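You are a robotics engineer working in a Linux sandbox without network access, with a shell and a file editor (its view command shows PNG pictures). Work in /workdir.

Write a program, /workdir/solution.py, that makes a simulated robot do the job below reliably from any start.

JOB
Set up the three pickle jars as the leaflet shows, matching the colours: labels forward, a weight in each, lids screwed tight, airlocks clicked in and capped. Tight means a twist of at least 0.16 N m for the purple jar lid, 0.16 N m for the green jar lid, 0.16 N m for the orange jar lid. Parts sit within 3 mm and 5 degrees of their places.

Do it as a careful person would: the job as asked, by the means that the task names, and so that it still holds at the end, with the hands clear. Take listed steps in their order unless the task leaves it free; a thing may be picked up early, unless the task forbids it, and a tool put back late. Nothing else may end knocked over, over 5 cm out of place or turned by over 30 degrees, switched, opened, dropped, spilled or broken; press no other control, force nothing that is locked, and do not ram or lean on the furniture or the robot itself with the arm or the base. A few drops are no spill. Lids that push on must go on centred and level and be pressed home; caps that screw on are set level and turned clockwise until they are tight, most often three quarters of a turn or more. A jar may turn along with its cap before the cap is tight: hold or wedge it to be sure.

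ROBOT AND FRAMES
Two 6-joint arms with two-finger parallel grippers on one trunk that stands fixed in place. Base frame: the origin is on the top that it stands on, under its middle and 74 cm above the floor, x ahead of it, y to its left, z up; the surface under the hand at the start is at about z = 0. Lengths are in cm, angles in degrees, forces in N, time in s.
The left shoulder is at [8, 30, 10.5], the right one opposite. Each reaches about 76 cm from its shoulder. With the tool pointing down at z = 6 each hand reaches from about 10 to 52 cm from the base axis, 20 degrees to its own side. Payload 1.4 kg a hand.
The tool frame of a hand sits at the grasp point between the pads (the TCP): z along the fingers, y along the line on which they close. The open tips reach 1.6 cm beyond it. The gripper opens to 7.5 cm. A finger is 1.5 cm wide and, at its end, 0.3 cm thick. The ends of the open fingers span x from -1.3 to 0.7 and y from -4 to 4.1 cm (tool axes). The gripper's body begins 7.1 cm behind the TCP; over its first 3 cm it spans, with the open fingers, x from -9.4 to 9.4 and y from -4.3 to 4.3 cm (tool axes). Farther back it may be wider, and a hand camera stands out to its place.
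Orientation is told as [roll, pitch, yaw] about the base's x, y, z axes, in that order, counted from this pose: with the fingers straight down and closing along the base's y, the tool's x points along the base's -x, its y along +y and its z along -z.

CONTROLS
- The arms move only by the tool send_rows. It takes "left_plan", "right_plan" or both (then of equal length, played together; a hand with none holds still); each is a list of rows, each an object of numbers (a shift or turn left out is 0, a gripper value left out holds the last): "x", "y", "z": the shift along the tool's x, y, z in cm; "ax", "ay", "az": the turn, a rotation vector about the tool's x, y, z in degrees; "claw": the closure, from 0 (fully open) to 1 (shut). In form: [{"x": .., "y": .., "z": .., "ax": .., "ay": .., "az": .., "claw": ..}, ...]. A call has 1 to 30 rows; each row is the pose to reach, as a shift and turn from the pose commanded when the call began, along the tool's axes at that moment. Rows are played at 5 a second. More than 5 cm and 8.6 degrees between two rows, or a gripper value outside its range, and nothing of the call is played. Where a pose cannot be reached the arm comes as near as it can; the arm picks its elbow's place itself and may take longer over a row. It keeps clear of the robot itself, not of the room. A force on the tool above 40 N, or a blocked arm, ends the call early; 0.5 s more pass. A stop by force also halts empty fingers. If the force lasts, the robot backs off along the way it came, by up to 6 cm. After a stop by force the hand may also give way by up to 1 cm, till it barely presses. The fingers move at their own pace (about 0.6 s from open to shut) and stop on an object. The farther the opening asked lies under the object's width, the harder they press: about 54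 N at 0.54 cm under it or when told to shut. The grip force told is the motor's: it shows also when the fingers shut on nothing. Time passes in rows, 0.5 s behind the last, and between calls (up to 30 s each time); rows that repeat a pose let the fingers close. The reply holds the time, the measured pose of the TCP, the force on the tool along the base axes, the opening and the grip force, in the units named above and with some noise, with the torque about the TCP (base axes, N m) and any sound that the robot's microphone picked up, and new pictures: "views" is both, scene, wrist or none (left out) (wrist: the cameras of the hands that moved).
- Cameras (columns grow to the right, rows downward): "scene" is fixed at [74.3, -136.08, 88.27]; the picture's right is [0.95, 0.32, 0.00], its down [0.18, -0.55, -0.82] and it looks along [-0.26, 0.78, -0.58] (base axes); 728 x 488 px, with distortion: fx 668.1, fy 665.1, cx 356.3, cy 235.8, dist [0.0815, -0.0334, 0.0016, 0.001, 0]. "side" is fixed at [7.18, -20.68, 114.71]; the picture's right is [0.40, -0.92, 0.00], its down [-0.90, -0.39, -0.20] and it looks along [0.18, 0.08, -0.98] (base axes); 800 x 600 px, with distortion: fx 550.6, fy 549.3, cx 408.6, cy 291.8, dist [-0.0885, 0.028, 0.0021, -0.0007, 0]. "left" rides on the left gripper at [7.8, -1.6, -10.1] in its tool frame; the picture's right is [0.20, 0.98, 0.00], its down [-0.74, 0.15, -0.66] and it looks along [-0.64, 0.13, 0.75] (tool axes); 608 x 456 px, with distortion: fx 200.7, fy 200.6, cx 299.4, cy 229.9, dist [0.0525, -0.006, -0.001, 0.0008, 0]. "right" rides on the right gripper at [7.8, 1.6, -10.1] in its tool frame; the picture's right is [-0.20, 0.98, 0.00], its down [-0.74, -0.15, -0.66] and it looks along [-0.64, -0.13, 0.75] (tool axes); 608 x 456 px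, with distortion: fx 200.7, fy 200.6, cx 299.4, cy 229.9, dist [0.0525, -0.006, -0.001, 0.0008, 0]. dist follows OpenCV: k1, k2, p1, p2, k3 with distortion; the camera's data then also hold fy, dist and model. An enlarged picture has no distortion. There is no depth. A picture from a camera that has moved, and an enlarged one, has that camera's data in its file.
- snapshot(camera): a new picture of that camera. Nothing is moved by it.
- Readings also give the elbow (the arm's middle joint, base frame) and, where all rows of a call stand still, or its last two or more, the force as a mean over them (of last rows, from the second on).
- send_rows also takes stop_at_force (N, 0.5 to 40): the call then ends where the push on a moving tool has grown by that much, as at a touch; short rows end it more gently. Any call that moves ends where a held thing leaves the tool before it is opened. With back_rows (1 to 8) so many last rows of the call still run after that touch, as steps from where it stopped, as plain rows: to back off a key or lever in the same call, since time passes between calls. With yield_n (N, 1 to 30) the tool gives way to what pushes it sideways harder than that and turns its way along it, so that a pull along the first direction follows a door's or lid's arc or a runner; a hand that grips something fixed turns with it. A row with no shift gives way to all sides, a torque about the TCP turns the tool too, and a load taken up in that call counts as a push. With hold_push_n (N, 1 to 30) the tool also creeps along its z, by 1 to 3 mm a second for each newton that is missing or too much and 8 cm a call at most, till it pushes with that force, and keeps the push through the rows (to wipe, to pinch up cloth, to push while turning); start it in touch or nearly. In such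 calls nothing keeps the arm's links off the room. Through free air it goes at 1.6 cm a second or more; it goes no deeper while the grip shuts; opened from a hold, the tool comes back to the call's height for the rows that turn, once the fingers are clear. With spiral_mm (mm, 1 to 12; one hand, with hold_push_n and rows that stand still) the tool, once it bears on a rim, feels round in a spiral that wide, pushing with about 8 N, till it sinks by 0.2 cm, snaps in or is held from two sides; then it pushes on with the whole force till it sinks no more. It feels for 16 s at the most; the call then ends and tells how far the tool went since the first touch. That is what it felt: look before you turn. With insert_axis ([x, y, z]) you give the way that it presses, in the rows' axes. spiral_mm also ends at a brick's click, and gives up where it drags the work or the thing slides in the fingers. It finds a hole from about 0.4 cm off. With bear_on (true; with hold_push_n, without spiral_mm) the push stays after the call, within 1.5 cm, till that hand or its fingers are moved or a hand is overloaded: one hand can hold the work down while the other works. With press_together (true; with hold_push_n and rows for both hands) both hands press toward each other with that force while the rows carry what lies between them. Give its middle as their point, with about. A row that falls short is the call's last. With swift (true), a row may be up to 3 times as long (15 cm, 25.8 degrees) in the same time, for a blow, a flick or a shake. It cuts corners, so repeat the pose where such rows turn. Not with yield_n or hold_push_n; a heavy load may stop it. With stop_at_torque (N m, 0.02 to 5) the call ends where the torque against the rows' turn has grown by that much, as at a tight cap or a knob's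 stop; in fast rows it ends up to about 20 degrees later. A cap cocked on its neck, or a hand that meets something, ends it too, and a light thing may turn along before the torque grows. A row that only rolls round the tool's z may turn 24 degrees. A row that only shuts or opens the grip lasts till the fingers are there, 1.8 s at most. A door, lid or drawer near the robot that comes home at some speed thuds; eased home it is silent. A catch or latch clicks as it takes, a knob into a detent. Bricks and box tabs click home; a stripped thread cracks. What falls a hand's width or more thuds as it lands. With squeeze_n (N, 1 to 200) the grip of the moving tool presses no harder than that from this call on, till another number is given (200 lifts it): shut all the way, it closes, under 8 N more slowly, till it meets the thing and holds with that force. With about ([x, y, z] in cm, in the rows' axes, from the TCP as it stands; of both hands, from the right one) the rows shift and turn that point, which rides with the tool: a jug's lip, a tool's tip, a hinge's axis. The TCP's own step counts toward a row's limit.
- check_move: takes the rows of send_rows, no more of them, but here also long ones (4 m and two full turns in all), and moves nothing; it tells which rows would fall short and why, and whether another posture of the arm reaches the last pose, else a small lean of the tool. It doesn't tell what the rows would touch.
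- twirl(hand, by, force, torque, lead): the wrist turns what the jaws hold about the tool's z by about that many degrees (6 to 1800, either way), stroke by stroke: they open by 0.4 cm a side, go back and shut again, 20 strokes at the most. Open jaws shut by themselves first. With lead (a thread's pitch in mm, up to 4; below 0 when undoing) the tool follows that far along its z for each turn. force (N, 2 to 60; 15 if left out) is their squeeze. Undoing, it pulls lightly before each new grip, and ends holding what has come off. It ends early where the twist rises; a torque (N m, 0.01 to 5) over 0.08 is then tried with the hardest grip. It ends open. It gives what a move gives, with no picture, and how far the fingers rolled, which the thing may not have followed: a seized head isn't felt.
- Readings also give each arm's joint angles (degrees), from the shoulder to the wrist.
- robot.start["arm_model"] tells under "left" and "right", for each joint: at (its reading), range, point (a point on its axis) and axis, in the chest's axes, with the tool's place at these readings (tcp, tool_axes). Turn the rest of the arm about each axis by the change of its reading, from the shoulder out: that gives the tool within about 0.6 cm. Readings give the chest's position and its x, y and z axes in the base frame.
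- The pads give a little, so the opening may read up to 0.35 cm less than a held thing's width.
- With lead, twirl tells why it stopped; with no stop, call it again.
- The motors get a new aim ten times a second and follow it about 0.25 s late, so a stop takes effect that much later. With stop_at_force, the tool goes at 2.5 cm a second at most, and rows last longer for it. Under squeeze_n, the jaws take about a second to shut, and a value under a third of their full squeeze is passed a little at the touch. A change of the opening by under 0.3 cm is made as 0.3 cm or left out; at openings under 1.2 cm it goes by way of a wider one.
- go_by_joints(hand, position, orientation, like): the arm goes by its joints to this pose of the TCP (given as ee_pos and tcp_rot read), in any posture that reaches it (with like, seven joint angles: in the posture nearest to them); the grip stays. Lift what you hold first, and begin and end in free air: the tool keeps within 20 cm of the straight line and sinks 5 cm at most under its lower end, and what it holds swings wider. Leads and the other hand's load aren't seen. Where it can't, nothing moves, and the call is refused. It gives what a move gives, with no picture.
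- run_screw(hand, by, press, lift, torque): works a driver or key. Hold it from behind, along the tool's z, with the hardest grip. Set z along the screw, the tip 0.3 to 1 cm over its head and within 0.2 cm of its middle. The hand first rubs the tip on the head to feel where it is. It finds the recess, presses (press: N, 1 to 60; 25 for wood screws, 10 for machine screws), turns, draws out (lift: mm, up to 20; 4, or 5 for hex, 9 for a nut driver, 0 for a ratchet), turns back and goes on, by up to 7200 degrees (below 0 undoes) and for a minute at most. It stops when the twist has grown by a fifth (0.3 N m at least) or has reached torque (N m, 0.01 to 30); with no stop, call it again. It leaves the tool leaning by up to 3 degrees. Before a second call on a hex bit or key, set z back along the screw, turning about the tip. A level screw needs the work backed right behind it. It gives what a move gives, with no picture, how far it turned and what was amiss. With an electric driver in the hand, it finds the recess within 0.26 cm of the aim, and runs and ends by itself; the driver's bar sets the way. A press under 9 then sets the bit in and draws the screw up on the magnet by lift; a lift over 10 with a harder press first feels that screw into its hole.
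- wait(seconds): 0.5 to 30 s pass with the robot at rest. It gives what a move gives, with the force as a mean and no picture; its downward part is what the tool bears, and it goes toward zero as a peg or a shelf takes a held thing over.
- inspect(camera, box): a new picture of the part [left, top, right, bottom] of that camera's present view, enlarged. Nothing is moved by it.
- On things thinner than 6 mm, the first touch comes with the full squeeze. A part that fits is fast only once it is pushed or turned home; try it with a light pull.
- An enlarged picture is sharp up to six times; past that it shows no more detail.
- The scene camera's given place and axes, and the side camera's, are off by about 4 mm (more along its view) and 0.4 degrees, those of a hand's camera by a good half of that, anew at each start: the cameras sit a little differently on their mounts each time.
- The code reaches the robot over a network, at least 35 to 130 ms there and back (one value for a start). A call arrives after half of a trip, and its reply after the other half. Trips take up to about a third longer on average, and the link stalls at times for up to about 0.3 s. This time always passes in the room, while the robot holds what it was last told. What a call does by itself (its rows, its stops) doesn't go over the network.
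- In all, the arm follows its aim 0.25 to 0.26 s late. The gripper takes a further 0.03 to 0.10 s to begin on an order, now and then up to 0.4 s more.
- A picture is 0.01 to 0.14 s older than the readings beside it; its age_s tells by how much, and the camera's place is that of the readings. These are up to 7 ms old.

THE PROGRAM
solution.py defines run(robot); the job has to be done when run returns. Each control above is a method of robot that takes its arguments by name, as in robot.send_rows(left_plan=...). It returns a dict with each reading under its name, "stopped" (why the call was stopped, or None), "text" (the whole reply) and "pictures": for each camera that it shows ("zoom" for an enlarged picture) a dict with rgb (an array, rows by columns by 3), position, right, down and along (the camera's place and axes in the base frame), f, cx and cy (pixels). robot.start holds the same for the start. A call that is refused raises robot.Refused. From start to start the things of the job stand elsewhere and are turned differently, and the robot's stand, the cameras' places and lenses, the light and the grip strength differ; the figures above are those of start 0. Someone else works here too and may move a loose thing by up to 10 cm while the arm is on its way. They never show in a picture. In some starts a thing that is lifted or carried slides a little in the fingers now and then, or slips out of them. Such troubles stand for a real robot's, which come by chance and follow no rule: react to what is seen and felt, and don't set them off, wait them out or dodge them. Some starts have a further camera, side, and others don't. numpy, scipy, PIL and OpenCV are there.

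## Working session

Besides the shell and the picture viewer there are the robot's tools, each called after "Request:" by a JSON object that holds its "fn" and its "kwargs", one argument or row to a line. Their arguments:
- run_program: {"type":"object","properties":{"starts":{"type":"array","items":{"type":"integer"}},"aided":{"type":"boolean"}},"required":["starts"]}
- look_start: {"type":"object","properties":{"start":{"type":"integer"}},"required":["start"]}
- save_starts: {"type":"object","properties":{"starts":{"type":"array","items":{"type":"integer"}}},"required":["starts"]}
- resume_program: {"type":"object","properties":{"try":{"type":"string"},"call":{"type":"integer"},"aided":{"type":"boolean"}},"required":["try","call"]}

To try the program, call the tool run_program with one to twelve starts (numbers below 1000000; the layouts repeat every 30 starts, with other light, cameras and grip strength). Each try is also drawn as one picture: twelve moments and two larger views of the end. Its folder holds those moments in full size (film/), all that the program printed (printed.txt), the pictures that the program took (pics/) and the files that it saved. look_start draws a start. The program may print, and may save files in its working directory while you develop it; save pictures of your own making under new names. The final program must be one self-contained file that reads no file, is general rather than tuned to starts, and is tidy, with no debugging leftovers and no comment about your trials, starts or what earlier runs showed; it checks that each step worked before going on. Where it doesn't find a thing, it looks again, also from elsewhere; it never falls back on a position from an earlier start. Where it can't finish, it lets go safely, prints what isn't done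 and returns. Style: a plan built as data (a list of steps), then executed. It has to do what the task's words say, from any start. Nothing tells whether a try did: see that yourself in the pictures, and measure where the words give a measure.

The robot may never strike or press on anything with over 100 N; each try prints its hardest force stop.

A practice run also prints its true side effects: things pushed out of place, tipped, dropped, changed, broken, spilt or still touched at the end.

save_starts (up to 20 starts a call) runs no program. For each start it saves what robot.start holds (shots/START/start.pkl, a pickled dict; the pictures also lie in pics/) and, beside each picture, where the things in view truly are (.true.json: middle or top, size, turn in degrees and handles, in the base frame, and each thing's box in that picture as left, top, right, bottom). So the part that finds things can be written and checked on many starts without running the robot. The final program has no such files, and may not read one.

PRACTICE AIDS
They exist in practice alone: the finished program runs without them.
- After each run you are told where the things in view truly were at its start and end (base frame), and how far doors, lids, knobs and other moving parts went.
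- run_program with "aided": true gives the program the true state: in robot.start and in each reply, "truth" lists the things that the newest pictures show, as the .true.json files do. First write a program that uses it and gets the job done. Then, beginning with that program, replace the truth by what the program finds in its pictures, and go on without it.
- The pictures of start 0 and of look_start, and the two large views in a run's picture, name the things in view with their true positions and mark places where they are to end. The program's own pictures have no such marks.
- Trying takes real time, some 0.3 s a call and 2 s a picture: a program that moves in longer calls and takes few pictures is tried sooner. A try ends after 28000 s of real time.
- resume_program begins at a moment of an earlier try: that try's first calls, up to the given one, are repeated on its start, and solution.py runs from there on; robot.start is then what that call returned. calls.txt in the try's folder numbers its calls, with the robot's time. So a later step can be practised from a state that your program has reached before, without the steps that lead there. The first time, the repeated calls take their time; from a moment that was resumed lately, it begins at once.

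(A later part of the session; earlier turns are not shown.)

```bash
cd /workdir && cat src/d_vision.py src/e_finding.py
```

```text
# ---------------------------------------------------------------- measuring in pictures

# Each colour's hues (where they begin, are sure, and end) and the saturation at which it is sure.
HUES = {'purple': ((270, 288, 342, 356), 0.42), 'green': ((48, 62, 132, 150), 0.42),
        'orange': ((12, 20, 31, 38), 0.5), 'wood': ((24, 32, 48, 58), 0.33)}
ON_TOP = ('top', 'dark', 'bright', 'hollow')  # the looks of pieces that show from above only


def saturation(rgb):
    return np.ptp(rgb, axis=-1) / (rgb.max(-1) + 12)


def tint(rgb, colour, faint=False):
    """How surely (0 to 1) the pixels have this colour, which is faint behind glass."""
    hues, sure = HUES[colour]
    hue = cv2.cvtColor(np.float32(rgb), cv2.COLOR_RGB2HSV)[..., 0] if rgb.size else rgb[..., 0]
    strength = np.interp(saturation(rgb), (0.04, 0.16, sure), (0, 0.7, 1)) if faint else ramp(saturation(rgb), 0.14, sure)
    return np.float32(np.interp(hue, hues, (0, 1, 1, 0)) * strength)


def edge_likeness(look, colour, inner, outer):
    """How well (0 to 1) the colours inside and outside an edge suit a piece with this look."""
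    light = (inner.sum(-1) + 20) / (outer.sum(-1) + 20)
    if look in ('paint', 'pickles', 'wood'):
        colour = 'wood' if look == 'wood' else colour
        return ramp(tint(inner, colour) - tint(outer, colour), 0.12, 0.5)
    if look in ('plastic', 'thin plastic'):
        as_vivid = ramp(np.ptp(outer, axis=-1) / (np.ptp(inner, axis=-1) + 1), 0.5, 0.85)
        return ramp(tint(inner, colour) - tint(outer, colour) * as_vivid, 0.12, 0.5) * (1 if look == 'plastic' else 0.5)
    if look == 'dark':
        return tint(outer, colour) * ramp(light, 0.87, 0.6)
    if look == 'hollow':
        return 0.5 * tint(outer, 'wood') * ramp(light, 0.92, 0.7)
    if look == 'cavity':
        return ramp(light, 0.95, 0.8) * (tint(outer, colour) if colour else ramp(saturation(outer), 0.35, 0.2))
    if look == 'glass':
        return 0.6 - 0.5 * tint(inner, colour) * ramp(tint(outer, colour), 0.6, 0.2)
    if look == 'label':
        return ramp((inner.min(-1) + 10) / (outer.min(-1) + 10), 1.2, 1.6) * ramp(saturation(outer) - saturation(inner), 0.04, 0.16)
    if look == 'top':
        return tint(inner, colour) * ramp(light, 1.05, 1.2)
    if look == 'bright':
        return ramp(saturation(inner), 0.35, 0.2) * ramp(light, 1.02, 1.15)
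    return ramp(saturation(inner), 0.5, 0.35)


def camera_pose(picture):
    u, _, v = np.linalg.svd(np.column_stack([picture['right'], picture['down'], picture['along']]))
    pose = frame(picture['position'])
    pose[:3, :3] = u @ v
    return pose


class View:
    """A picture with its camera's pose and lens, and the convex point sets that hide parts of it."""

    def __init__(self, picture, pose, balance, screens=()):
        self.image = cv2.GaussianBlur(picture['rgb'].astype(np.float32), (0, 0), 0.7) * np.float32(balance)
        self.size = np.array(self.image.shape[1::-1])
        self.focal = np.array([picture['f'], picture.get('fy', picture['f'])])
        self.centre = np.array([picture['cx'], picture['cy']])
        self.lens = picture.get('dist', (0, 0, 0, 0))[:4]
        self.pose = pose
        self.screens = list(screens)

    def depth(self, points):
        return (points - place(self.pose)) @ self.pose[:3, 2]

    def flat(self, points):
        local = to_local(self.pose, points)
        return local[..., :2] / np.maximum(local[..., 2:], 0.05)

    def pixel(self, points):
        x, y = np.moveaxis(self.flat(points), -1, 0)
        k1, k2, p1, p2 = self.lens
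        r2 = np.minimum(x * x + y * y, 4)
        scale = 1 + k1 * r2 + k2 * r2 * r2
        bent = [x * scale + 2 * p1 * x * y + p2 * (r2 + 2 * x * x), y * scale + p1 * (r2 + 2 * y * y) + 2 * p2 * x * y]
        return np.stack(bent, -1) * self.focal + self.centre

    def shows(self, pixels, margin=3):
        return ((pixels >= margin) & (pixels <= self.size - 1 - margin)).all(-1)

    def sample(self, pixels, image=None):
        image = self.image if image is None else image
        where = pixels.astype(np.float32).reshape(len(pixels), -1, 2)
        values = cv2.remap(image, where, None, cv2.INTER_LINEAR, borderMode=cv2.BORDER_REPLICATE)
        return values.reshape(pixels.shape[:-1] + image.shape[2:])

    def hull(self, points):
        """The points that make the outline of a convex set, in order."""
        points = points[self.depth(points) > 0.8]
        if len(points) < 3:
            return points[:0]
        return points[cv2.convexHull(self.flat(points).astype(np.float32), returnPoints=False)[:, 0]]

    def covers(self, hull, points, margin):
        """Which points appear inside an outline, or within a margin (as an angle in radians) of it."""
        if len(hull) < 3:
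            return np.zeros(len(points), bool)
        corners = self.flat(hull)
        outward = unit(np.roll(corners, -1, 0) - corners)[:, ::-1] * [1, -1]
        return (self.flat(points) @ outward.T - (corners * outward).sum(1) < margin).all(1)

    def hides(self, points, margin=0.012):
        hidden = np.zeros(len(points), bool)
        for screen in self.screens:
            covered = self.covers(self.hull(screen), points, margin)
            if covered.any():
                walls = ConvexHull(screen).equations
                outward = walls[(points @ walls[:, :3].T + walls[:, 3]).argmax(1), :3]
                hidden |= covered & ((outward * unit(place(self.pose) - points)).sum(1) < 0.25)
        return hidden


def turned_away(piece, eye):
    """Whether a piece that shows from one side only has its back to the eye."""
    points, look = piece
    middle = points.mean(0)
    if look == 'label':
        return unit(eye - middle) @ unit(middle * [1, 1, 0]) < 0.3
    return look in ON_TOP and eye[2] < points[:, 2].min() + 1 or look == 'cavity' and eye[2] > -2


def outline(view, shape, pose):
    """The outline of a shape: its points in sight, their tangents and pieces, and what share of all they are."""
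    hulls = [view.hull(apply(pose, points)) for points, _ in shape.pieces]
    spacing = max(0.06, 2.5 * norm(place(pose) - place(view.pose)) / view.focal[0])
    parts, eye = [np.zeros((0, 7))], to_local(pose, place(view.pose))
    for index, hull in enumerate(hulls):
        if len(hull) < 3 or turned_away(shape.pieces[index], eye):
            continue
        sides = np.roll(hull, -1, 0) - hull
        ends = np.cumsum(norm(sides))
        along = np.arange(spacing / 2, ends[-1], spacing * (0.4 if shape.pieces[index][1] == 'label' else 1))
        side = np.searchsorted(ends, along)
        tangents = unit(sides[side])
        points = hull[side] + sides[side] - tangents * (ends[side] - along)[:, None]
        keep = np.ones(len(points), bool)
        for other, (_, look) in enumerate(shape.pieces):
            if other != index and look == shape.pieces[index][1] and look not in ('hollow', 'label'):
                keep &= ~view.covers(hulls[other], points, -0.001)
        parts.append(np.c_[points, tangents, np.full(len(points), index)][keep])
    edges = np.vstack(parts)
    seen = view.shows(view.pixel(edges[:, :3])) & ~view.hides(edges[:, :3])
    return edges[seen, :3], edges[seen, 3:6], edges[seen, 6], seen.sum() / max(len(seen), 1)


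def edges_across(view, thing, pixels, outward, pieces, reach):
    """The offsets and scores of the edges that lie on short lines across an outline."""
    steps = np.arange(-reach - 4, reach + 5)
    lines = pixels[:, None] + steps[:, None] * outward[:, None]
    along = outward[:, None, ::-1] * [1.5, -1.5]
    colours = sum(view.sample(lines + k * along) for k in (-1, 0, 1)) / 3
    slope = norm(colours[:, 2:] - colours[:, :-2]) * 160 / (colours[:, 1:-1].max(-1) + 40)
    before, peak, after = slope[:, 2:-4], slope[:, 3:-3], slope[:, 4:-2]
    inner, outer = (colours[:, 1:-7] + colours[:, 2:-6]) / 2, (colours[:, 6:-2] + colours[:, 7:-1]) / 2
    sharpness = peak - np.minimum(slope[:, :-6], slope[:, 6:])
    scores = ramp(np.minimum(sharpness, 3 * sharpness - peak), 3, 14) * (peak > before) * (peak >= after)
    scores *= view.shows(lines[:, 4:-4])
    for index, (_, look) in enumerate(thing.shape.pieces):
        own = pieces == index
        scores[own] *= edge_likeness(look, thing.colour, inner[own], outer[own])
    offsets = steps[4:-4] + 0.5 * (before - after) / np.minimum(before - 2 * peak + after, -1e-6)
    return np.where(scores > 0, offsets, 0), scores.astype(float)


def consensus(offsets, scores, slopes, amounts, blur, draws=600):
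    """Of many changes that put a few outline points on edges, the one that puts the most of them there."""
    count, reach = slopes.shape[1], offsets.shape[1] // 2
    if not scores.any():
        return -amounts
    drawn = np.random.default_rng(0).choice(scores.size, (draws, count + 1), p=scores.ravel() / scores.sum())
    chosen = slopes[drawn // scores.shape[1]] / blur
    stiffness = np.swapaxes(chosen, 1, 2) @ chosen + np.eye(count)
    pull = np.einsum('dpc,dp->dc', chosen, offsets.ravel()[drawn] / blur) - amounts
    changes = np.vstack([np.zeros(count), np.linalg.solve(stiffness, pull[..., None])[..., 0]])
    steps = np.arange(-reach, reach + 1)
    support = np.minimum(scores @ np.exp(-0.5 * ((steps[:, None] - steps) / blur) ** 2), 1)
    expected = np.rint(changes @ slopes.T).astype(int)
    found = support[np.arange(len(slopes)), np.clip(expected, -reach, reach) + reach] * (np.abs(expected) <= reach)
    return changes[(found.mean(1) - 0.003 * np.square(amounts + changes).sum(1)).argmax()]


@dataclass
class Fit:
    pose: np.ndarray
    quality: float  # the share of the visible outline that lies on a suitable edge
    in_sight: float  # the share of the outline that is visible
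    by_piece: list  # the quality of each piece's outline
    amounts: np.ndarray
    covariance: np.ndarray


def fit(view, thing, start, freedom, reaches=(20, 10, 5, 3)):
    """Move a thing from a start pose until its outline lies on the picture's edges.

    The columns of freedom are the shifts and turns (in the start's axes) that are one standard deviation.
    """
    count = freedom.shape[1]

    def pose_at(amounts):
        step = amounts @ freedom.T
        return start @ frame(step[..., :3], step[..., 3:])

    amounts, weights, stiffness = np.zeros(count), np.zeros(1), np.eye(count)
    for reach in reaches:
        pose = pose_at(amounts)
        points, tangents, pieces, in_sight = outline(view, thing.shape, pose)
        if len(points) < 12:
            return Fit(start, 0.0, 0.0, [0.0] * len(thing.shape.pieces), np.zeros(count), np.eye(count))
        pixels = view.pixel(points)
        outward = unit(view.pixel(points + 0.01 * tangents) - pixels)[:, ::-1] * [1, -1]
        offsets, scores = edges_across(view, thing, pixels, outward, pieces, reach)
        nudged = apply(pose_at(amounts + 1e-3 * np.eye(count)), to_local(pose, points))
        slopes = ((view.pixel(nudged) - pixels) * outward).sum(-1).T / 1e-3
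        change = consensus(offsets, scores, slopes, amounts, max(reach / 9, 1.0))
        for blur in np.repeat(np.geomspace(max(reach / 6, 1.5), max(reach / 12, 0.8), 3), 2):
            misses = offsets - (slopes @ change)[:, None]
            pulls = scores * np.exp(-0.5 * (misses / blur) ** 2)
            total = pulls.sum(1)
            weights = total / (total + 0.05)
            weighted = slopes.T * weights / (4 * blur * blur)
            stiffness = weighted @ slopes + np.eye(count)
            change += np.linalg.solve(stiffness, weighted @ ((pulls * misses).sum(1) / (total + 1e-9)) - amounts - change)
        amounts = amounts + change
    by_piece = [weights[pieces == index].sum() / max((pieces == index).sum(), 1) for index in range(len(thing.shape.pieces))]
    due = np.array([look != 'label' for _, look in thing.shape.pieces])[pieces.astype(int)]
    return Fit(pose_at(amounts), weights.sum() / max(due.sum(), 12), in_sight, by_piece, amounts, np.linalg.inv(stiffness))


def freedom(pose, about, axes, shifts, turns):
    """Freedom for a fit: spreads of shifts along the given axes, and of turns round them at a point."""
    axes, lever = pose[:3, :3].T @ axes, to_local(pose, about)
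    turning = axes * turns
    return np.block([[axes * shifts, np.radians(np.cross(lever, turning.T).T)], [np.zeros((3, 3)), turning]])


class Calibration:
    """A Kalman filter over both arms' errors and the rack's place, fed with pictures of the rack."""

    def __init__(self, mounts):
        self.mounts = mounts
        self.state = np.zeros(2 * len(ERROR_SPREAD) + 3)
        self.covariance = np.diag(np.square(2 * ERROR_SPREAD + [1.5, 1.5, 3.0]))

    def errors(self, hand, state=None):
        first = len(ERROR_SPREAD) * (hand == 'right')
        return (self.state if state is None else state)[..., first:first + len(ERROR_SPREAD)]

    def shift(self, hand, state=None):
        """What makes up for the errors in the working posture, where the TCP truly is where it reads."""
        posture = np.array([0, 25, 72.5, 82.5, 0, 0])
        return place(forward(hand, posture) - forward(hand, posture + joint_errors(posture, self.errors(hand, state))))

    def tool(self, hand, reading, state=None):
        """Where the tool truly is when it reads so."""
        joints = backward(hand, reading)
        return moved(forward(hand, joints + joint_errors(joints, self.errors(hand, state))), self.shift(hand, state))

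    def joints(self, hand, tool, straightest=ELBOW_BEND):
        """The joint readings at which the tool truly is there."""
        joints = backward(hand, moved(tool, -self.shift(hand)), straightest)
        return joints - joint_errors(joints, self.errors(hand))

    def camera(self, hand, reading, state=None):
        errors = self.errors(hand, state)
        return self.tool(hand, reading, state) @ frame(errors[..., 12:15], errors[..., 15:]) @ self.mounts[hand]

    def rack(self, state=None):
        x, y, yaw = np.moveaxis((self.state if state is None else state)[..., -3:], -1, 0)
        return frame(np.stack([x, y, 0 * x], -1), yaw[..., None] * Z)

    def learn(self, hand, reading, view, rack):
        """Take in a picture. Returns the rack's pose as this arm has to aim at it from here, or None."""
        states = self.state + 1e-3 * np.vstack([np.zeros(len(self.state)), np.eye(len(self.state))])
        seen = np.linalg.inv(self.camera(hand, reading, states)) @ self.rack(states)
        slopes = between(seen[0], seen[1:]).T / 1e-3
        start = view.pose @ seen[0]
        play = freedom(start, place(view.pose), np.eye(3), [0.06] * 3, [0.2] * 3)
        spread = np.linalg.cholesky(slopes @ self.covariance @ slopes.T + play @ play.T)
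        pixels = 2.5 * view.focal[0] * math.sqrt(np.square(spread[:3]).sum()) / norm(place(seen[0]))
        found = fit(view, rack, start, spread, search_reaches(pixels))
        if found.quality < 0.45 or found.in_sight < 0.12:
            return None
        gain = self.covariance @ slopes.T @ np.linalg.inv(spread).T
        self.state = self.state + gain @ found.amounts
        self.covariance = self.covariance + gain @ (found.covariance - np.eye(6)) @ gain.T
        return self.camera(hand, reading) @ np.linalg.inv(view.pose) @ found.pose


def search_reaches(pixels):
    """Ever shorter search lines for a fit whose start may be so many pixels off."""
    return [reach for reach in (48, 32, 20, 20, 10, 10) if reach < 1.6 * pixels] + [6, 4, 3]


# ---------------------------------------------------------------- finding things in pictures

def stances(kind, tilts=None):
    """The poses in which a thing leans so (by default: as usual) with its middle over the origin."""
    shape, step = SHAPES[kind], 15.0 if kind in PARTS else 5.0
    return np.concatenate([spin(Z, np.arange(0, 360 if tilt % 180 else shape.period, step)) @ stance(kind, tilt)
                           for tilt in tilts or shape.tilts[:1]])


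@functools.cache
def probes(kind):
    """Points inside the part of a thing that has its colour, and points round that part."""
    shape = SHAPES[kind]
    pieces = [points for points, look in shape.pieces if look == shape.pieces[0][1]]
    inner = np.vstack([points - 0.35 * np.clip(points - points.mean(0), -1, 1) for points in pieces])
    whole = np.vstack(pieces)
    x, y, _ = np.abs(whole).max(0) + 1.0
    if kind == 'leaflet':
        inner = apply(BOARD @ frame([0, 0, 15.2], 90 * X), border(19.5, 13.7))
        outer = apply(BOARD @ frame([0, 0, 15.2], 90 * X), border(23, 17.2))
    elif kind in ('rack', 'stand'):
        outer = border(x, y) + 0.8 * Z
    else:
        outer = rings(*((x * (1.2 if kind == 'jar' else 1), z) for z in np.quantile(whole[:, 2], (0.2, 0.6))))[::3]
    return np.random.default_rng(0).permutation(inner)[:56], outer


def border(half_x, half_y):
    """Points round a level rectangle."""
    along = np.linspace(-1, 1, 10)
    return np.vstack([grid(along, (-1, 1), (0,)), grid((-1, 1), along, (0,))]) * [half_x, half_y, 0]


def likeness(view, thing):
    """A picture of how much the pixels look like the thing; nothing where they are screened."""
    if thing.kind in ('weight', 'cap', 'leaflet'):
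        image = 1.5 * np.log(view.image.min(-1) + 20)
    elif (thing.kind, thing.colour) == ('airlock', 'orange'):  # wood in the shade has its hue, but is duller
        image = tint(view.image, thing.colour) * np.ptp(view.image, axis=-1) / 110
    else:
        image = tint(view.image, thing.colour or 'wood', faint=thing.kind == 'airlock')
    for screen in view.screens:
        hull = view.hull(screen)
        if len(hull) > 2:
            cv2.fillConvexPoly(image, np.clip(view.pixel(hull), -9999, 9999).round().astype(np.int32), np.nan)
    return np.pad(image, 1, constant_values=np.nan)


def contrasts(view, image, kind, poses, step=1):
    """For each pose, by how much more a likeness picture holds inside the thing than round it."""
    def values(points):
        points = apply(poses, points[::step])
        pixels = np.where(view.depth(points)[..., None] > 1, view.pixel(points), -1)
        x, y = np.moveaxis(np.clip(pixels.round() + 1, 0, view.size + 1).astype(int), -1, 0)
        return np.sort(image[y, x], -1)

    def share(values, part):
        return np.take_along_axis(values, (part * np.isfinite(values).sum(-1, keepdims=True)).astype(int), -1)[..., 0]

    inner, outer = map(values, probes(kind))
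    inside = np.mean([share(inner, part) for part in (0.05, 0.15, 0.3, 0.5, 0.7)], 0)
    outside = np.mean([share(outer, part) for part in (0.3, 0.45, 0.6, 0.75, 0.85)], 0)
    in_sight = np.isfinite(inner).mean(-1) * np.isfinite(outer).mean(-1)
    return np.nan_to_num((inside - outside) * ramp(in_sight, 0.1, 1) ** 0.4)


def likely_poses(view, thing, poses, count, apart):
    """Those of the poses that suit the picture best and lie apart."""
    image = likeness(view, thing)
    poses = poses[view.shows(view.pixel(place(poses)), -view.size.max()) & (view.depth(place(poses)) > 1)]
    if len(poses) > 20000:
        poses = poses[np.argsort(-contrasts(view, image, thing.kind, poses, 7))[:10000]]
    scores = contrasts(view, image, thing.kind, poses)
    ends = apply(poses, np.array([[0, 0, 0], [0, 0, 2 * thing.shape.middle], [thing.shape.period / 40, 0, 0]]))
    chosen = []
    while len(chosen) < count and scores.max(initial=0) > 0.08:
        best = scores.argmax()
        chosen.append(poses[best])
        scores[norm(ends - ends[best]).max(1) < apart] = 0
    return chosen


def spread(poses, spots):
    return moved(poses, spots[:, None]).reshape(-1, 4, 4)


def fit_resting(view, thing, pose, doubt):
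    """Fit a thing that rests within about doubt of a pose."""
    middle = place(pose @ frame(thing.shape.middle * Z))
    tilt = 2.5 if thing.kind == 'airlock' or lean(pose) > 30 else 1.5 if thing.pocket else 0.05
    turn = 0.01 if thing.kind in ROUND and abs(pose[2, 2]) > 0.9 else (6 if thing.kind in PARTS else 2.5) * doubt
    far = view.depth(middle) > 40
    leeway = freedom(pose, middle, np.eye(3), [doubt, doubt, 0.05 if far else 0.3], [tilt, tilt, turn])
    return fit(view, thing, pose, leeway, search_reaches(2 * doubt * view.focal[0] / view.depth(middle)))


def best_of(fits):
    return max(filter(None, fits), key=lambda found: found.quality * found.in_sight ** 0.3, default=None)


def locate(view, thing, poses, count, apart):
    """The best fit of a thing that begins at one of the likeliest of these poses, or None."""
    return best_of(fit_resting(view, thing, pose, apart / 2) for pose in likely_poses(view, thing, poses, count, apart))


def slide(hold, later):
    """How far a thing has slid and turned at the pads from one hold to another."""
    change = between(frame(Z), later @ np.linalg.inv(hold) @ frame(Z))
    return norm(change[:3]), norm(change[3:])


def fit_held(view, thing, tool, hold, first_hold):
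    """Fit a thing that may have slid and turned between the pads."""
    pads = tool @ frame(Z)

    def fit_from(pose, play, reaches):
        leeway = freedom(pose, place(pads), tool[:3, :3], [0.3 * play, 0.15, 0.3 * play], [0.4, 3.0 * play, 0.4])
        return fit(view, thing, pose, leeway, reaches)

    slides = grid(np.linspace(-1.2, 1.2, 9), (0,), np.linspace(-1.2, 1.2, 9), (0,), np.linspace(-30, 30, 13), (0,))
    poses = pads @ frame(slides[:, :3], slides[:, 3:]) @ frame(-Z) @ hold
    unmoved = fit_from(tool @ hold, 1, (20, 10, 6, 4))
    starts = [*moved(tool @ first_hold, np.outer((0, -0.7, -2), Z)), *likely_poses(view, thing, poses, 3, 0.4)]
    others = [fit_from(pose, 2, (48, 32, 20, 10, 6, 4)) for pose in starts]

    def merit(found):
        shift, turn = slide(first_hold, np.linalg.inv(tool) @ found.pose)
        return found.quality * ramp(found.in_sight, 0, unmoved.in_sight + 1e-9) + 0.03 * (found is unmoved) - 0.03 * shift - 0.005 * turn

    return max([unmoved, *others], key=merit)


def face_colours(view, pose, xs, y, zs):
    """The colours on a patch of a thing's front face, and how clearly (0 to 1) the view shows them."""
    points = apply(pose, grid(xs, (y,), zs))
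    pixels = view.pixel(points)
    seen = view.shows(pixels) & ~view.hides(points) & (view.depth(points) > 1)
    square_on = unit(points.mean(0) - place(view.pose)) @ pose[:3, 1]
    return view.sample(pixels[:, None])[seen], ramp(square_on, 0.2, 0.55) * ramp(seen.mean(), 0.3, 0.9)


def note_labels(view, jar, found):
    """Add what a fit shows to the evidence for each face of a jar: above 0 if it looks labelled, below if not."""
    if lean(found.pose) > 30:
        return
    evidence = []
    for pose, outlined in zip(found.pose @ FACES, ramp(np.array(found.by_piece[-4:]), 0.3, 0.6)):
        colours, clarity = face_colours(view, pose, np.linspace(-1.5, 1.5, 9), -2.8, np.linspace(3.5, 4.7, 5))
        evidence.append(clarity and clarity * (2 * outlined - (1 - outlined) * ramp(tint(colours, jar.colour).mean(), 0.2, 0.5)))
    jar.labels = np.clip(jar.labels + np.array(evidence), -1, 2)


def rack_labels(view, pose):
    """For the rack's front and back and each pocket along it, how much the label there has each colour."""
    labels = np.zeros((2, 3, 3))
    for side, pocket in itertools.product(range(2), range(3)):
        colours, clarity = face_colours(view, pose @ spin(Z, 180 * side), POCKETS[pocket] + np.linspace(-3, 3, 25), -4.5,
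                                        np.linspace(0.6, 1.9, 6))
        labels[side, pocket] = [clarity and clarity * tint(colours, colour).mean() for colour in COLOURS]
    return labels
```

```bash
cd /workdir && cat src/f_arm.py src/g_planning.py
```

```text
# ---------------------------------------------------------------- driving an arm

GENTLE = 9.0  # the force at which a careful move stops
LIGHT = 6.0  # a squeeze under which the pads give way before a jar tips


def rows_to(start, aims):
    return [dict(zip(('x', 'y', 'z', 'ax', 'ay', 'az'), map(float, row))) for row in between(start, np.array(aims))]


def read_pose(reply, hand):
    pose = frame(reply[f'{hand}_ee_pos'])
    pose[:3, :3] = Rotation.from_euler('xyz', reply[f'{hand}_tcp_rot'], degrees=True).as_matrix()
    return pose @ FINGERS_DOWN


def white_balance(rgb):
    """Channel gains that make the picture's pale parts neutral."""
    pixels = rgb[::3, ::3].reshape(-1, 3) + 1.0
    pixels = pixels[(pixels.max(1) > 60) & (pixels.max(1) < 235)]
    gains = np.ones(3)
    for spread in (0.3, 0.15, 0.08):
        even = pixels * gains
        pale = even[np.ptp(even, axis=1) < spread * even.max(1)]
        if len(pale) > 100:
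            gains /= np.median(pale / pale.mean(1, keepdims=True), 0)
    return gains


def zoom_box(view, points, margin=8):
    """The part of a picture, with the picture's proportions, that holds these points."""
    pixels = np.clip(view.pixel(points), 0, view.size)
    share = np.clip(((np.ptp(pixels, axis=0) + 2 * margin) / view.size).max(), 0.17, 1)
    corner = np.clip((pixels.min(0) + pixels.max(0) - share * view.size) / 2, 0, (1 - share) * view.size)
    return [int(value) for value in (*corner, *(corner + share * view.size))]


class FixedCamera:
    def __init__(self, robot, name):
        self.robot, self.name = robot, name
        self.picture = robot.start['pictures'][name]
        self.balance = white_balance(self.picture['rgb'])
        self.pose = camera_pose(self.picture)

    def look(self, points=None):
        """A view; if points are given, enlarged to their part of the picture."""
        if points is None:
            picture = self.robot.snapshot(camera=self.name)['pictures'][self.name]
        else:
            box = zoom_box(View(self.picture, self.pose, self.balance), points)
            picture = self.robot.inspect(camera=self.name, box=box)['pictures']['zoom']
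        return View(picture, self.pose, self.balance)


class Arm:
    """One arm. Its methods take and give true tool poses; its reading is what the motors tell."""

    def __init__(self, robot, hand, calibration):
        self.robot, self.hand, self.calibration = robot, hand, calibration
        self.take(robot.start)
        self.picture = robot.start['pictures'][hand]
        self.balance = white_balance(self.picture['rgb'])
        calibration.mounts[hand] = np.linalg.inv(self.reading) @ camera_pose(self.picture)
        self.held = None
        self.hold = self.first_hold = None  # the held thing's pose in the tool frame: now, and when it was gripped
        self.calibrated = False
        self.snaps = 0  # how many have been heard
        self.shunned = []  # tool poses from which something has gone wrong

    def take(self, reply):
        self.reading = read_pose(reply, self.hand)
        self.opening = reply[f'{self.hand}_grip_width']
        self.force = np.array(reply[f'{self.hand}_contact_force'])
        self.gripping = reply[f'{self.hand}_finger_force'] > 3

    @property
    def tool(self):
        return self.calibration.tool(self.hand, self.reading)

    @property
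    def joints(self):
        return backward(self.hand, self.reading)

    @property
    def load(self):
        """The pose of the held thing."""
        return self.tool @ self.hold

    def pushing(self, force):
        """Options that keep a push straight down through a call."""
        return {'hold_push_n': force, 'insert_axis': (-self.reading[2, :3]).tolist()}

    def send(self, rows, **options):
        """Play rows. Returns why they were stopped, or None."""
        reply = self.robot.send_rows(**{f'{self.hand}_plan': rows}, **options)
        self.take(reply)
        self.snaps += 'snap' in reply['text'].partition('heard:')[2].partition('\n')[0]
        return reply['stopped'] or ('a pose is out of reach' if 'out of reach' in reply['text'] else None)

    def follow(self, tools, **options):
        """Go through these poses. Returns why the arm stopped short, or None."""
        joints = self.calibration.joints(self.hand, tools, JOINT_LOW[2] + 3)
        aims = forward(self.hand, np.clip(joints, 1.5 - JOINT_HIGH, JOINT_HIGH - 1.5))
        stopped = None
        while len(aims) and not stopped:
            aims = np.concatenate([line(*pair, 4, 8) for pair in zip([self.reading, *aims], aims)])
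            stopped = self.send(rows_to(self.reading, aims[:30]), **options)
            aims = aims[30:]
        return stopped

    def move(self, tool, step=1.0, **options):
        return self.follow(line(self.tool, tool, step), **options)

    def settle(self, tool, tolerance):
        """Go gently to a pose close by, and correct until the readings agree with it."""
        stops = 0
        for _ in range(7):
            way, off = between(self.tool, tool), place(tool) - place(self.tool)
            if stops == 3 or norm(off[:2]) < tolerance and abs(off[2]) < max(tolerance, 0.15) and norm(way[3:]) < 1:
                break
            share = max(0.5, 1 - 0.12 / max(norm(off), 0.01))
            stops += bool(self.move(self.tool @ frame(share * way[:3], way[3:]), 0.5, stop_at_force=GENTLE))
            self.check_load()
        if norm(place(tool) - place(self.tool)) > tolerance + 0.3:
            raise Trouble(f'the {self.hand} hand is held back')

    def press(self, force):
        self.send([{}] * 6, **self.pushing(force))

    def bear_down(self, most):
        """Press straight down, ever harder, until there is a snap or the force is most; then ease off."""
        start, joints, snaps = self.reading, self.joints, self.snaps
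        aim = start
        for force in np.arange(4, 1.8 * most, 2.5):
            aim, before = strained(self.hand, joints, -force * Z), aim
            if self.send(rows_to(before, [aim] * 3)):
                return
            if self.snaps > snaps or self.force[2] > most:
                break
        self.send(rows_to(aim, line(aim, start, 0.3, 1.0)[-30:]))

    def withdraw(self, way):
        """Move off by a shift, also after a push that has left the arm strained."""
        goal = moved(self.tool, way)
        if not self.move(goal) and norm(place(self.tool) - place(goal)) > 0.4:
            self.move(goal)

    def set_opening(self, width):
        if abs(self.opening - width) > 0.15:
            rows = [{'claw': float(np.clip(1 - width / FULLY_OPEN, 0, 1))}] * 2
            self.send(rows, **({'squeeze_n': 40} if width < self.opening else {}))

    def squeeze(self, force):
        self.send([{'claw': 1.0}] * 3, squeeze_n=force)

    def release(self, width):
        """Open from a slack grip, so that a tipped jar settles softly: a jolt would shift the weight in it."""
        self.squeeze(1)
        self.set_opening(width)

    def grip(self, thing, squeeze, width=None):
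        """Shut the fingers, and check that they stop at the thing's width."""
        self.send([{'claw': 1.0}] * 5, squeeze_n=squeeze)
        if abs(self.opening + 0.1 - (width or thing.shape.grip_width)) > 0.4:
            raise Trouble(f'the fingers did not close on the {thing}')

    @property
    def has_lost_load(self):
        return self.held is not None and self.opening < 0.6 * self.held.shape.grip_width

    def check_load(self):
        if self.has_lost_load:
            raise Trouble(f'the {self.held} has slipped out of the fingers')

    def look(self, points=None):
        """A view from the hand's camera; if points are given, enlarged to their part of the picture."""
        if points is None:
            picture = self.robot.snapshot(camera=self.hand)['pictures'][self.hand]
        else:
            whole = View(self.picture, self.calibration.camera(self.hand, self.reading), self.balance)
            picture = self.robot.inspect(camera=self.hand, box=zoom_box(whole, points))['pictures']['zoom']
        self.reading = camera_pose(picture) @ np.linalg.inv(self.calibration.mounts[self.hand])
        return View(picture, self.calibration.camera(self.hand, self.reading), self.balance)

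    def screens(self):
        """Convex point sets that make up the arm."""
        upper, fore, wrist, _ = links(self.hand, backward(self.hand, self.tool))
        hand = (*finger_points(self.opening), grid((-9.8, 0.5), (-4.4, 4.4), (-7.2, -9.3)), rings((3, -9), (3, -19)) - 4.4 * X)
        return [apply(self.tool, points) for points in hand] + [
            apply(wrist, grid((-9, 3), (-3, 3), (-2, 10))), apply(fore, rings((3.5, -3), (3.5, FOREARM + 3))),
            apply(upper, rings((4, -3), (4, UPPER_ARM + 3))), BASES[self.hand] + rings((5, -10.5), (5, 3))]


# ---------------------------------------------------------------- planning

AZIMUTHS = np.arange(0, 360, 10.0)
REGRASP_COST = 3.0
RISE = {'jar': 7.0, 'weight': 4.5, 'lid': 4.0, 'airlock': 4.5, 'cap': 4.0, 'stand': 4.0}
PLAY = {'jar': 1.9, 'weight': 2.0, 'lid': 1.7, 'airlock': 1.55, 'cap': 1.65, 'stand': 1.8}  # between open fingers
# The z at which the fingers take a part that has fallen over: from the side of its top, and of its foot.
UPSET_GRIP_Z = {'jar': (4.2, 4.2), 'weight': (0.45, 0.45), 'lid': (1.1, 0.6), 'cap': (1.1, 0.3)}
# Where a finger hooks a thing to drag it: how far behind its middle, how high, and how far the tip goes beyond.
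HOOKS = {'weight': (0.7, 2.45, 1.0), 'lid': (0.97, 2.4, 1.0), 'airlock': (0.5, 2.9, 1.8), 'cap': (1.88, 1.6, 1.0)}


def grasps(thing):
    """The tool poses that can hold a thing, in the thing's frame, and how little each is liked."""
    if thing.upset:
        tilts, rolls = grid(np.r_[23:162:4], (0, 180)).T
        pads = frame(np.outer(np.where(tilts < 90, *UPSET_GRIP_Z[thing.kind]), Z)) @ facing(180, tilts, rolls)
        return pads @ frame(-Z), np.zeros(len(pads))
    if thing.kind == 'airlock':
        azimuths, tilts, rolls = grid((180,), np.r_[19:162:7], (0, 180)).T
    else:
        sides = {'jar': (0, 90, 180, 270), 'stand': (0, 180)}.get(thing.kind, (0,))
        azimuths, tilts, rolls = grid(sides, np.r_[{'jar': 10, 'weight': 5}.get(thing.kind, -20):46:5, 48, 51], (0,)).T
    liking = 0.025 * np.abs(tilts - {'jar': 20, 'weight': 25, 'airlock': 70}.get(thing.kind, 15))
    pads = frame(thing.shape.grip_z * Z) @ facing(azimuths, tilts, rolls)
    if thing.kind == 'airlock':
        azimuths, rolls = grid(np.r_[135:226:15], (-90, 90)).T
        pads = np.concatenate([pads, frame(thing.shape.middle * Z) @ facing(azimuths, 90, rolls)])
        liking = np.r_[liking, 5 + 0.025 * np.abs(azimuths - 180)]
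    return pads @ frame(-Z), liking


def width_for(thing, grasp):
    """A thing's width between the pads. These may also hold an airlock from end to end, and a weight by its disc."""
    endwise, by_disc = np.abs(grasp[..., 2, 1]) > 0.7, (thing.kind == 'weight') & (place(grasp @ frame(Z))[..., 2] < 1)
    return np.select([endwise, by_disc], [2 * thing.shape.middle, 3.8], thing.shape.grip_width)


def opening_for(thing, grasp):
    return np.minimum(width_for(thing, grasp) + PLAY[thing.kind], FULLY_OPEN)


def blindness(thing):
    """The extra cost of each grasp for fitting a part: in the hand, a jar is measured by its label."""
    return 12 * (grasps(thing)[0][:, 1, 0] > -0.3) * (thing.kind == 'jar')


def likenesses(thing, pose):
    """The pose and those that look the same."""
    if thing.kind in ('jar', 'stand'):
        return pose[None]
    if not 45 < lean(pose) < 135:
        return pose @ spin(Z, AZIMUTHS)
    return pose @ spin(Z, bearing(pose[2, :2]) + np.arange(-24, 25, 6))


def resting(thing, spots, yaws, tilt=None):
    """The poses, by spot and yaw, of a thing that leans so (by default: about as now) with its middle over the spots."""
    if tilt is None:
        tilt = min(thing.shape.tilts, key=lambda tilt: abs(tilt - lean(thing.pose)))
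    return frame(np.pad(spots, ((0, 0), (0, 1)))[:, None], np.outer(yaws, Z)) @ stance(thing.kind, tilt)


def as_balls(points):
    return np.concatenate([points, np.zeros(points.shape[:-1] + (1,))], -1)


def room_round(thing, poses, solids):
    return clearance(as_balls(apply(poses, thing.points(np.eye(4)))), solids)


def hardship(arm, tools, opening, solids, least=0.35, easy=2.0):
    """How awkward each tool pose is: 0 with room all round, infinite out of reach or nearer than least to anything."""
    stack = tools.reshape(-1, 4, 4)
    if not len(stack):
        return np.zeros(0)
    joints = arm.calibration.joints(arm.hand, stack)
    room = np.minimum(joints - JOINT_LOW, JOINT_HIGH - joints).min(-1)
    cost = np.where(room > min(14 * least, 5), 1.5 * ramp(room, 15, 0) + np.abs(joints[:, 4:]) @ [0.005, 0.003], np.inf)
    for shunned in arm.shunned:
        cost += 2 * (norm(place(stack) - place(shunned)) < 8) * ramp(norm(stack[:, :3, :3] - shunned[:3, :3]).max(1), 0.5, 0)
    able = np.flatnonzero(np.isfinite(cost))
    for some in np.array_split(able, 1 + len(able) // 400) if len(able) else ():
        gap = least_gap(arm, stack[some], joints[some], opening, solids, None, easy)
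        cost[some] += np.where(gap < least, np.inf, 4 * ramp(gap, easy, 0) ** 2)
    return cost.reshape(tools.shape[:-2])


def least_gap(arm, tools, joints, opening, solids, load, enough):
    """The gap that arm, hand and load leave. The fingertips may come closer to the table than the rest."""
    own = hand_balls(arm.hand, opening)
    hand = carried(tools, own if load is None else np.vstack([own, as_balls(load)]))
    balls = np.concatenate([hand, arm_balls(arm.hand, joints)], 1)
    over_table = balls[..., 2] - balls[..., 3]
    over_table[:, np.flatnonzero(own[:, 2] > 0)] *= 3
    from_upper_arm = apply(np.linalg.inv(links(arm.hand, joints)[0]), hand[..., :3])
    from_upper_arm[..., 2] -= np.clip(from_upper_arm[..., 2], 0, UPPER_ARM)
    return np.min([clearance(balls, solids, enough), over_table.min(1),
                   (norm(from_upper_arm) - hand[..., 3] - 4.5).min(1)], 0)


def grasp_costs(arm, thing, poses, solids):
    """How awkward it is to come down on a thing at each of these poses with each grasp."""
    holds, liking = grasps(thing)
    tools = poses[:, None] @ holds
    cost = np.zeros(tools.shape[:2]) + liking + (0 if arm.calibrated else 1.5)
    openings = opening_for(thing, holds)
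    for share, opening in itertools.product((0, 1, 0.5), np.unique(openings)):
        able = np.isfinite(cost) & (openings == opening)
        raised = moved(tools[able], share * RISE[thing.kind] * Z)
        cost[able] += hardship(arm, raised, opening, solids) * (1 if share == 0 else 0.3)
    return cost


def placing_costs(arm, thing, poses, solids):
    """The same for bringing the thing there, which takes room for the thing itself."""
    room = room_round(thing, poses, solids)
    return grasp_costs(arm, thing, poses, solids) + np.where(room < 0.3, np.inf, 3 * ramp(room, 3.5, 0))[:, None]


def taking_cost(thing, solids):
    return min(grasp_costs(arm, thing, likenesses(thing, thing.pose), solids[arm]).min() for arm in solids)


def onward_costs(thing, rests, parking, ending):
    """For each resting pose, the cost of going on from it or from one that looks the same."""
    onward = np.min([(parking[arm] + ending[arm].min(0)).min(1) for arm in parking], 0).reshape(rests.shape[:2])
    if thing.kind in ROUND and abs(thing.pose[2, 2]) > 0.9:
        onward[:] = onward.min(1, keepdims=True)
    return onward.ravel()


@dataclass
class Move:
    """Taking a thing up at one pose and bringing it to another."""
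    arm: Arm
    start: np.ndarray
    grasp: np.ndarray
    end: np.ndarray
    cost: float  # of this move and of those that have to follow
    final: bool

    @property
    def tools(self):
        return np.array([self.start, self.end]) @ self.grasp


def cheapest_move(thing, goals, extras, rests, solids):
    """The first move of the easiest way to one of the goals, by way of up to two resting poses; or None.

    There are extra costs by goal and grasp, and each arm has its own solids.
    """
    holds, _ = grasps(thing)
    starts = likenesses(thing, thing.pose)
    taking = {arm: grasp_costs(arm, thing, starts, solids[arm]) for arm in solids}
    if not any(np.isfinite(costs).any() for costs in taking.values()):
        return None

    def best(ends, costs, final):
        totals = {arm: taking[arm].min(0) + costs[arm].min(0) for arm in solids}
        arm = min(solids, key=lambda arm: totals[arm].min())
        hold = totals[arm].argmin()
        return Move(arm, starts[taking[arm][:, hold].argmin()], holds[hold], ends[costs[arm][:, hold].argmin()],
                    totals[arm][hold], final)

    ending = {arm: placing_costs(arm, thing, goals, solids[arm]) + extras for arm in solids}
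    move = best(goals, ending, True)
    least = sum(min(costs.min() for costs in both.values()) for both in (taking, ending))
    if move.cost > least + REGRASP_COST and len(rests):
        parking = {arm: placing_costs(arm, thing, rests.reshape(-1, 4, 4), solids[arm]) for arm in solids}
        for _ in range(2):
            onward = onward_costs(thing, rests, parking, ending) + REGRASP_COST
            ending = {arm: parking[arm] + onward[:, None] for arm in solids}
            move = min(move, best(rests.reshape(-1, 4, 4), ending, False), key=lambda move: move.cost)
    return move if np.isfinite(move.cost) else None


@dataclass
class Drag:
    """Pulling a thing along the table with the back of a shut finger."""
    arm: Arm
    hook: np.ndarray  # the tool's pose, counted from the spot under the thing's middle
    pull: np.ndarray  # the finger's way in one stroke
    gain: np.ndarray  # the thing's way in one stroke
    tools: np.ndarray  # on the thing, raised over it, and along the stroke
    cost: float


def hooks(thing, heading):
    """Tool poses that hook a thing's far edge or bear on its top, counted from the spot under its middle.

    With them come their costs, and the finger's and the thing's way in one stroke.
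    """
    behind, height, beyond = HOOKS[thing.kind]
    out = spin(Z, heading)[:3, 0]
    contact, pull, gain = behind * out, -4 * out, -3.3 * out
    if thing.kind == 'airlock':
        axis = unit(thing.pose[:3, 2] * [1, 1, 0])
        if abs(axis @ out) > 0.85:
            contact, beyond = axis * (3.35 if axis @ out > 0 else -1.05), 1.0
        else:
            contact, pull, gain = contact + axis, -3 * out, -1.7 * unit(out - axis * (axis @ out))
    tilts, rolls, hooked = grid((50, 56, 62, 66, 70, 73), (-90, 90), (1, 0)).T
    offsets = np.outer(np.sign(rolls) * (0.3 + 0.115 * beyond * hooked), Y) + np.outer(beyond * hooked - 1.6, Z)
    tools = frame(np.outer(hooked, contact) + height * Z) @ facing(heading, tilts, rolls) @ frame(offsets)
    return tools, 0.03 * tilts + 8 * (1 - hooked), pull, gain


def cheapest_drag(thing, solids):
    """The first stroke of the easiest drag toward a place where the thing can be taken up; or None."""
    if thing.kind not in HOOKS or thing.upset or np.isfinite(taking_cost(thing, solids)):
        return None
    drags, spot = [], thing.middle * [1, 1, 0]
    for arm, turn in itertools.product(solids, range(-60, 61, 10)):
        way = spot - BASES[arm.hand]
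        choices, costs, pull, gain = hooks(thing, bearing(way) + turn)
        tools = moved(choices[:, None], spot + 0.4 * Z + np.outer((0, 0, 0.5, 1), pull))
        tools[:, 1] = turned(tools[:, 1], np.degrees(3.1) * np.cross(way, Z) / norm(way) ** 2, BASES[arm.hand])
        raised = [solid.at(frame(0.8 * Z)) for solid in solids[arm]]
        costs += hardship(arm, tools, 0, raised, least=0.2) @ [1, 0.3, 0.15, 0.15]
        if np.isfinite(costs.min()):
            poses = moved(thing.pose, np.outer(np.arange(1, 9), gain))
            free = np.minimum.accumulate(room_round(thing, poses, solids[arm])) > 0.3
            taking = [grasp_costs(arm, thing, likenesses(thing, pose), solids[arm]).min() for pose in poses[free]]
            nearer = norm(way) - norm(way + gain)
            onward = np.min(taking + np.arange(len(taking)), initial=30 - 3 * nearer if free[0] and nearer > 0.5 else np.inf)
            drags.append(Drag(arm, choices[costs.argmin()], pull, gain, tools[costs.argmin()], costs.min() + onward))
    return min((drag for drag in drags if np.isfinite(drag.cost)), key=lambda drag: drag.cost, default=None)


def within_limits(arm, tools):
    """The poses, or those near them that the arm can take."""
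    joints = np.clip(arm.calibration.joints(arm.hand, tools, JOINT_LOW[2] + 3), JOINT_LOW + 3, JOINT_HIGH - 3)
    return arm.calibration.tool(arm.hand, forward(arm.hand, joints))


def sweep(arm, start, end, parts):
    """Poses between two, swinging round the arm's base and about the vertical, so that a load stays upright."""
    ends = moved(np.array([start, end]), -BASES[arm.hand])
    headings = bearing(place(ends))
    ends = spin(-Z, headings) @ ends
    twists = wrapped(bearing(ends[:, :3, 1]) - 90)
    first, last = spin(-Z, twists) @ frame(-place(ends)) @ ends
    share = np.c_[1 - parts, parts]
    tools = frame(share @ place(ends), np.outer(share @ twists, Z)) @ first @ frame(turn=np.outer(parts, between(first, last)[3:]))
    return moved(spin(Z, share @ headings) @ tools, BASES[arm.hand])


def leg(arm, start, end):
    """Poses from one to another: in a sweep if there is a load and the joints allow, else straight by the joints."""
    first, last = backward(arm.hand, start), backward(arm.hand, end)
    count = math.ceil(max(np.abs(last - first).max() / 5, norm(place(end) - place(start)) / 2, 1))
    for _ in range(2):
        parts = np.linspace(0, 1, count + 1)
        tools = forward(arm.hand, np.linspace(first, last, count + 1))
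        if arm.held:
            swept = sweep(arm, start, end, parts)
            joints = arm.calibration.joints(arm.hand, swept[1:-1])
            if ((joints > JOINT_LOW + 2) & (joints < JOINT_HIGH - 2)).all() and (np.abs(np.diff(joints, axis=0)) < 20).all():
                tools = swept
        steps = between(tools[:-1], tools[1:])
        count = math.ceil(count * max(norm(steps[:, :3]).max() / 2.8, norm(steps[:, 3:]).max() / 7, 1))
    return tools[1:]


def route(arm, goal, solids, random):
    """The best of several ways from where the tool is to a goal, or None."""
    start = arm.tool
    load = arm.held.points(arm.hold) if arm.held else None

    def gaps(tools):
        return least_gap(arm, tools, backward(arm.hand, tools), arm.opening, solids, load, 3.0)

    def rate(*stops):
        """By how much a way through these poses comes too near to anything, its cost, and its poses."""
        tools = np.concatenate([leg(arm, *pair) for pair in zip(stops, stops[1:])])
        gap = gaps(tools)
        if gap.min() < min(0.8, end_gaps.min() - 0.2) or (gap < 0).sum() > 2:
            return np.inf, np.inf, tools
        cost = 0.03 * len(tools) + 0.5 * (ramp(gap, 3, 0) ** 2).sum()
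        if arm.held:
            leaning = lean(tools @ arm.hold).max() - lean(ends @ arm.hold).max()
            cost += 0.1 * place(tools)[:, 2].max() + 0.05 * leaning
            if arm.held.kind == 'jar' and leaning > 12:
                return np.inf, np.inf, tools
        wanted = np.minimum(1.5, (end_gaps + 0.25 * norm(place(tools)[:, None] - place(ends))).min(1) - 0.15)
        return np.maximum(wanted - gap, 0).sum(), cost, tools

    def above(tool, z):
        return within_limits(arm, moved(tool, max(0, z - place(tool)[2]) * Z))

    def beside(tool):
        tilted = tool @ spin(Y, 0 if arm.held and arm.held.kind == 'jar' else random.normal(0, 8))
        return within_limits(arm, moved(swung(tilted, random.normal(0, 15)), random.normal(3 * Z, random.uniform(2, 8))))

    ends = np.array([start, goal])
    end_gaps, height = gaps(ends), place(ends)[:, 2].max()
    ways = [rate(start, goal)] + [rate(start, above(start, height + more), above(goal, height + more), goal)
                                  for more in (0.5, 3, 6, 10, 15, 22)]
    trees = [[[start]], [[goal]]]  # the clear ways that have been found from either end
    for count in range(600):
        if min(way[0] for way in ways) <= 0.01 * count:
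            break
        own, others = trees[count % 2], trees[1 - count % 2]
        path = own[random.integers(len(own))]
        path = path + [beside(path[-1])]
        if rate(*path[-2:])[0] < 0.1 + 0.005 * count:
            own.append(path)
            stops = path + others[random.integers(len(others))][::-1]
            ways.append(rate(*(stops[::-1] if count % 2 else stops)))
    _, cost, tools = min(ways, key=lambda way: 10 * way[0] + way[1])
    return tools if np.isfinite(cost) else None
```

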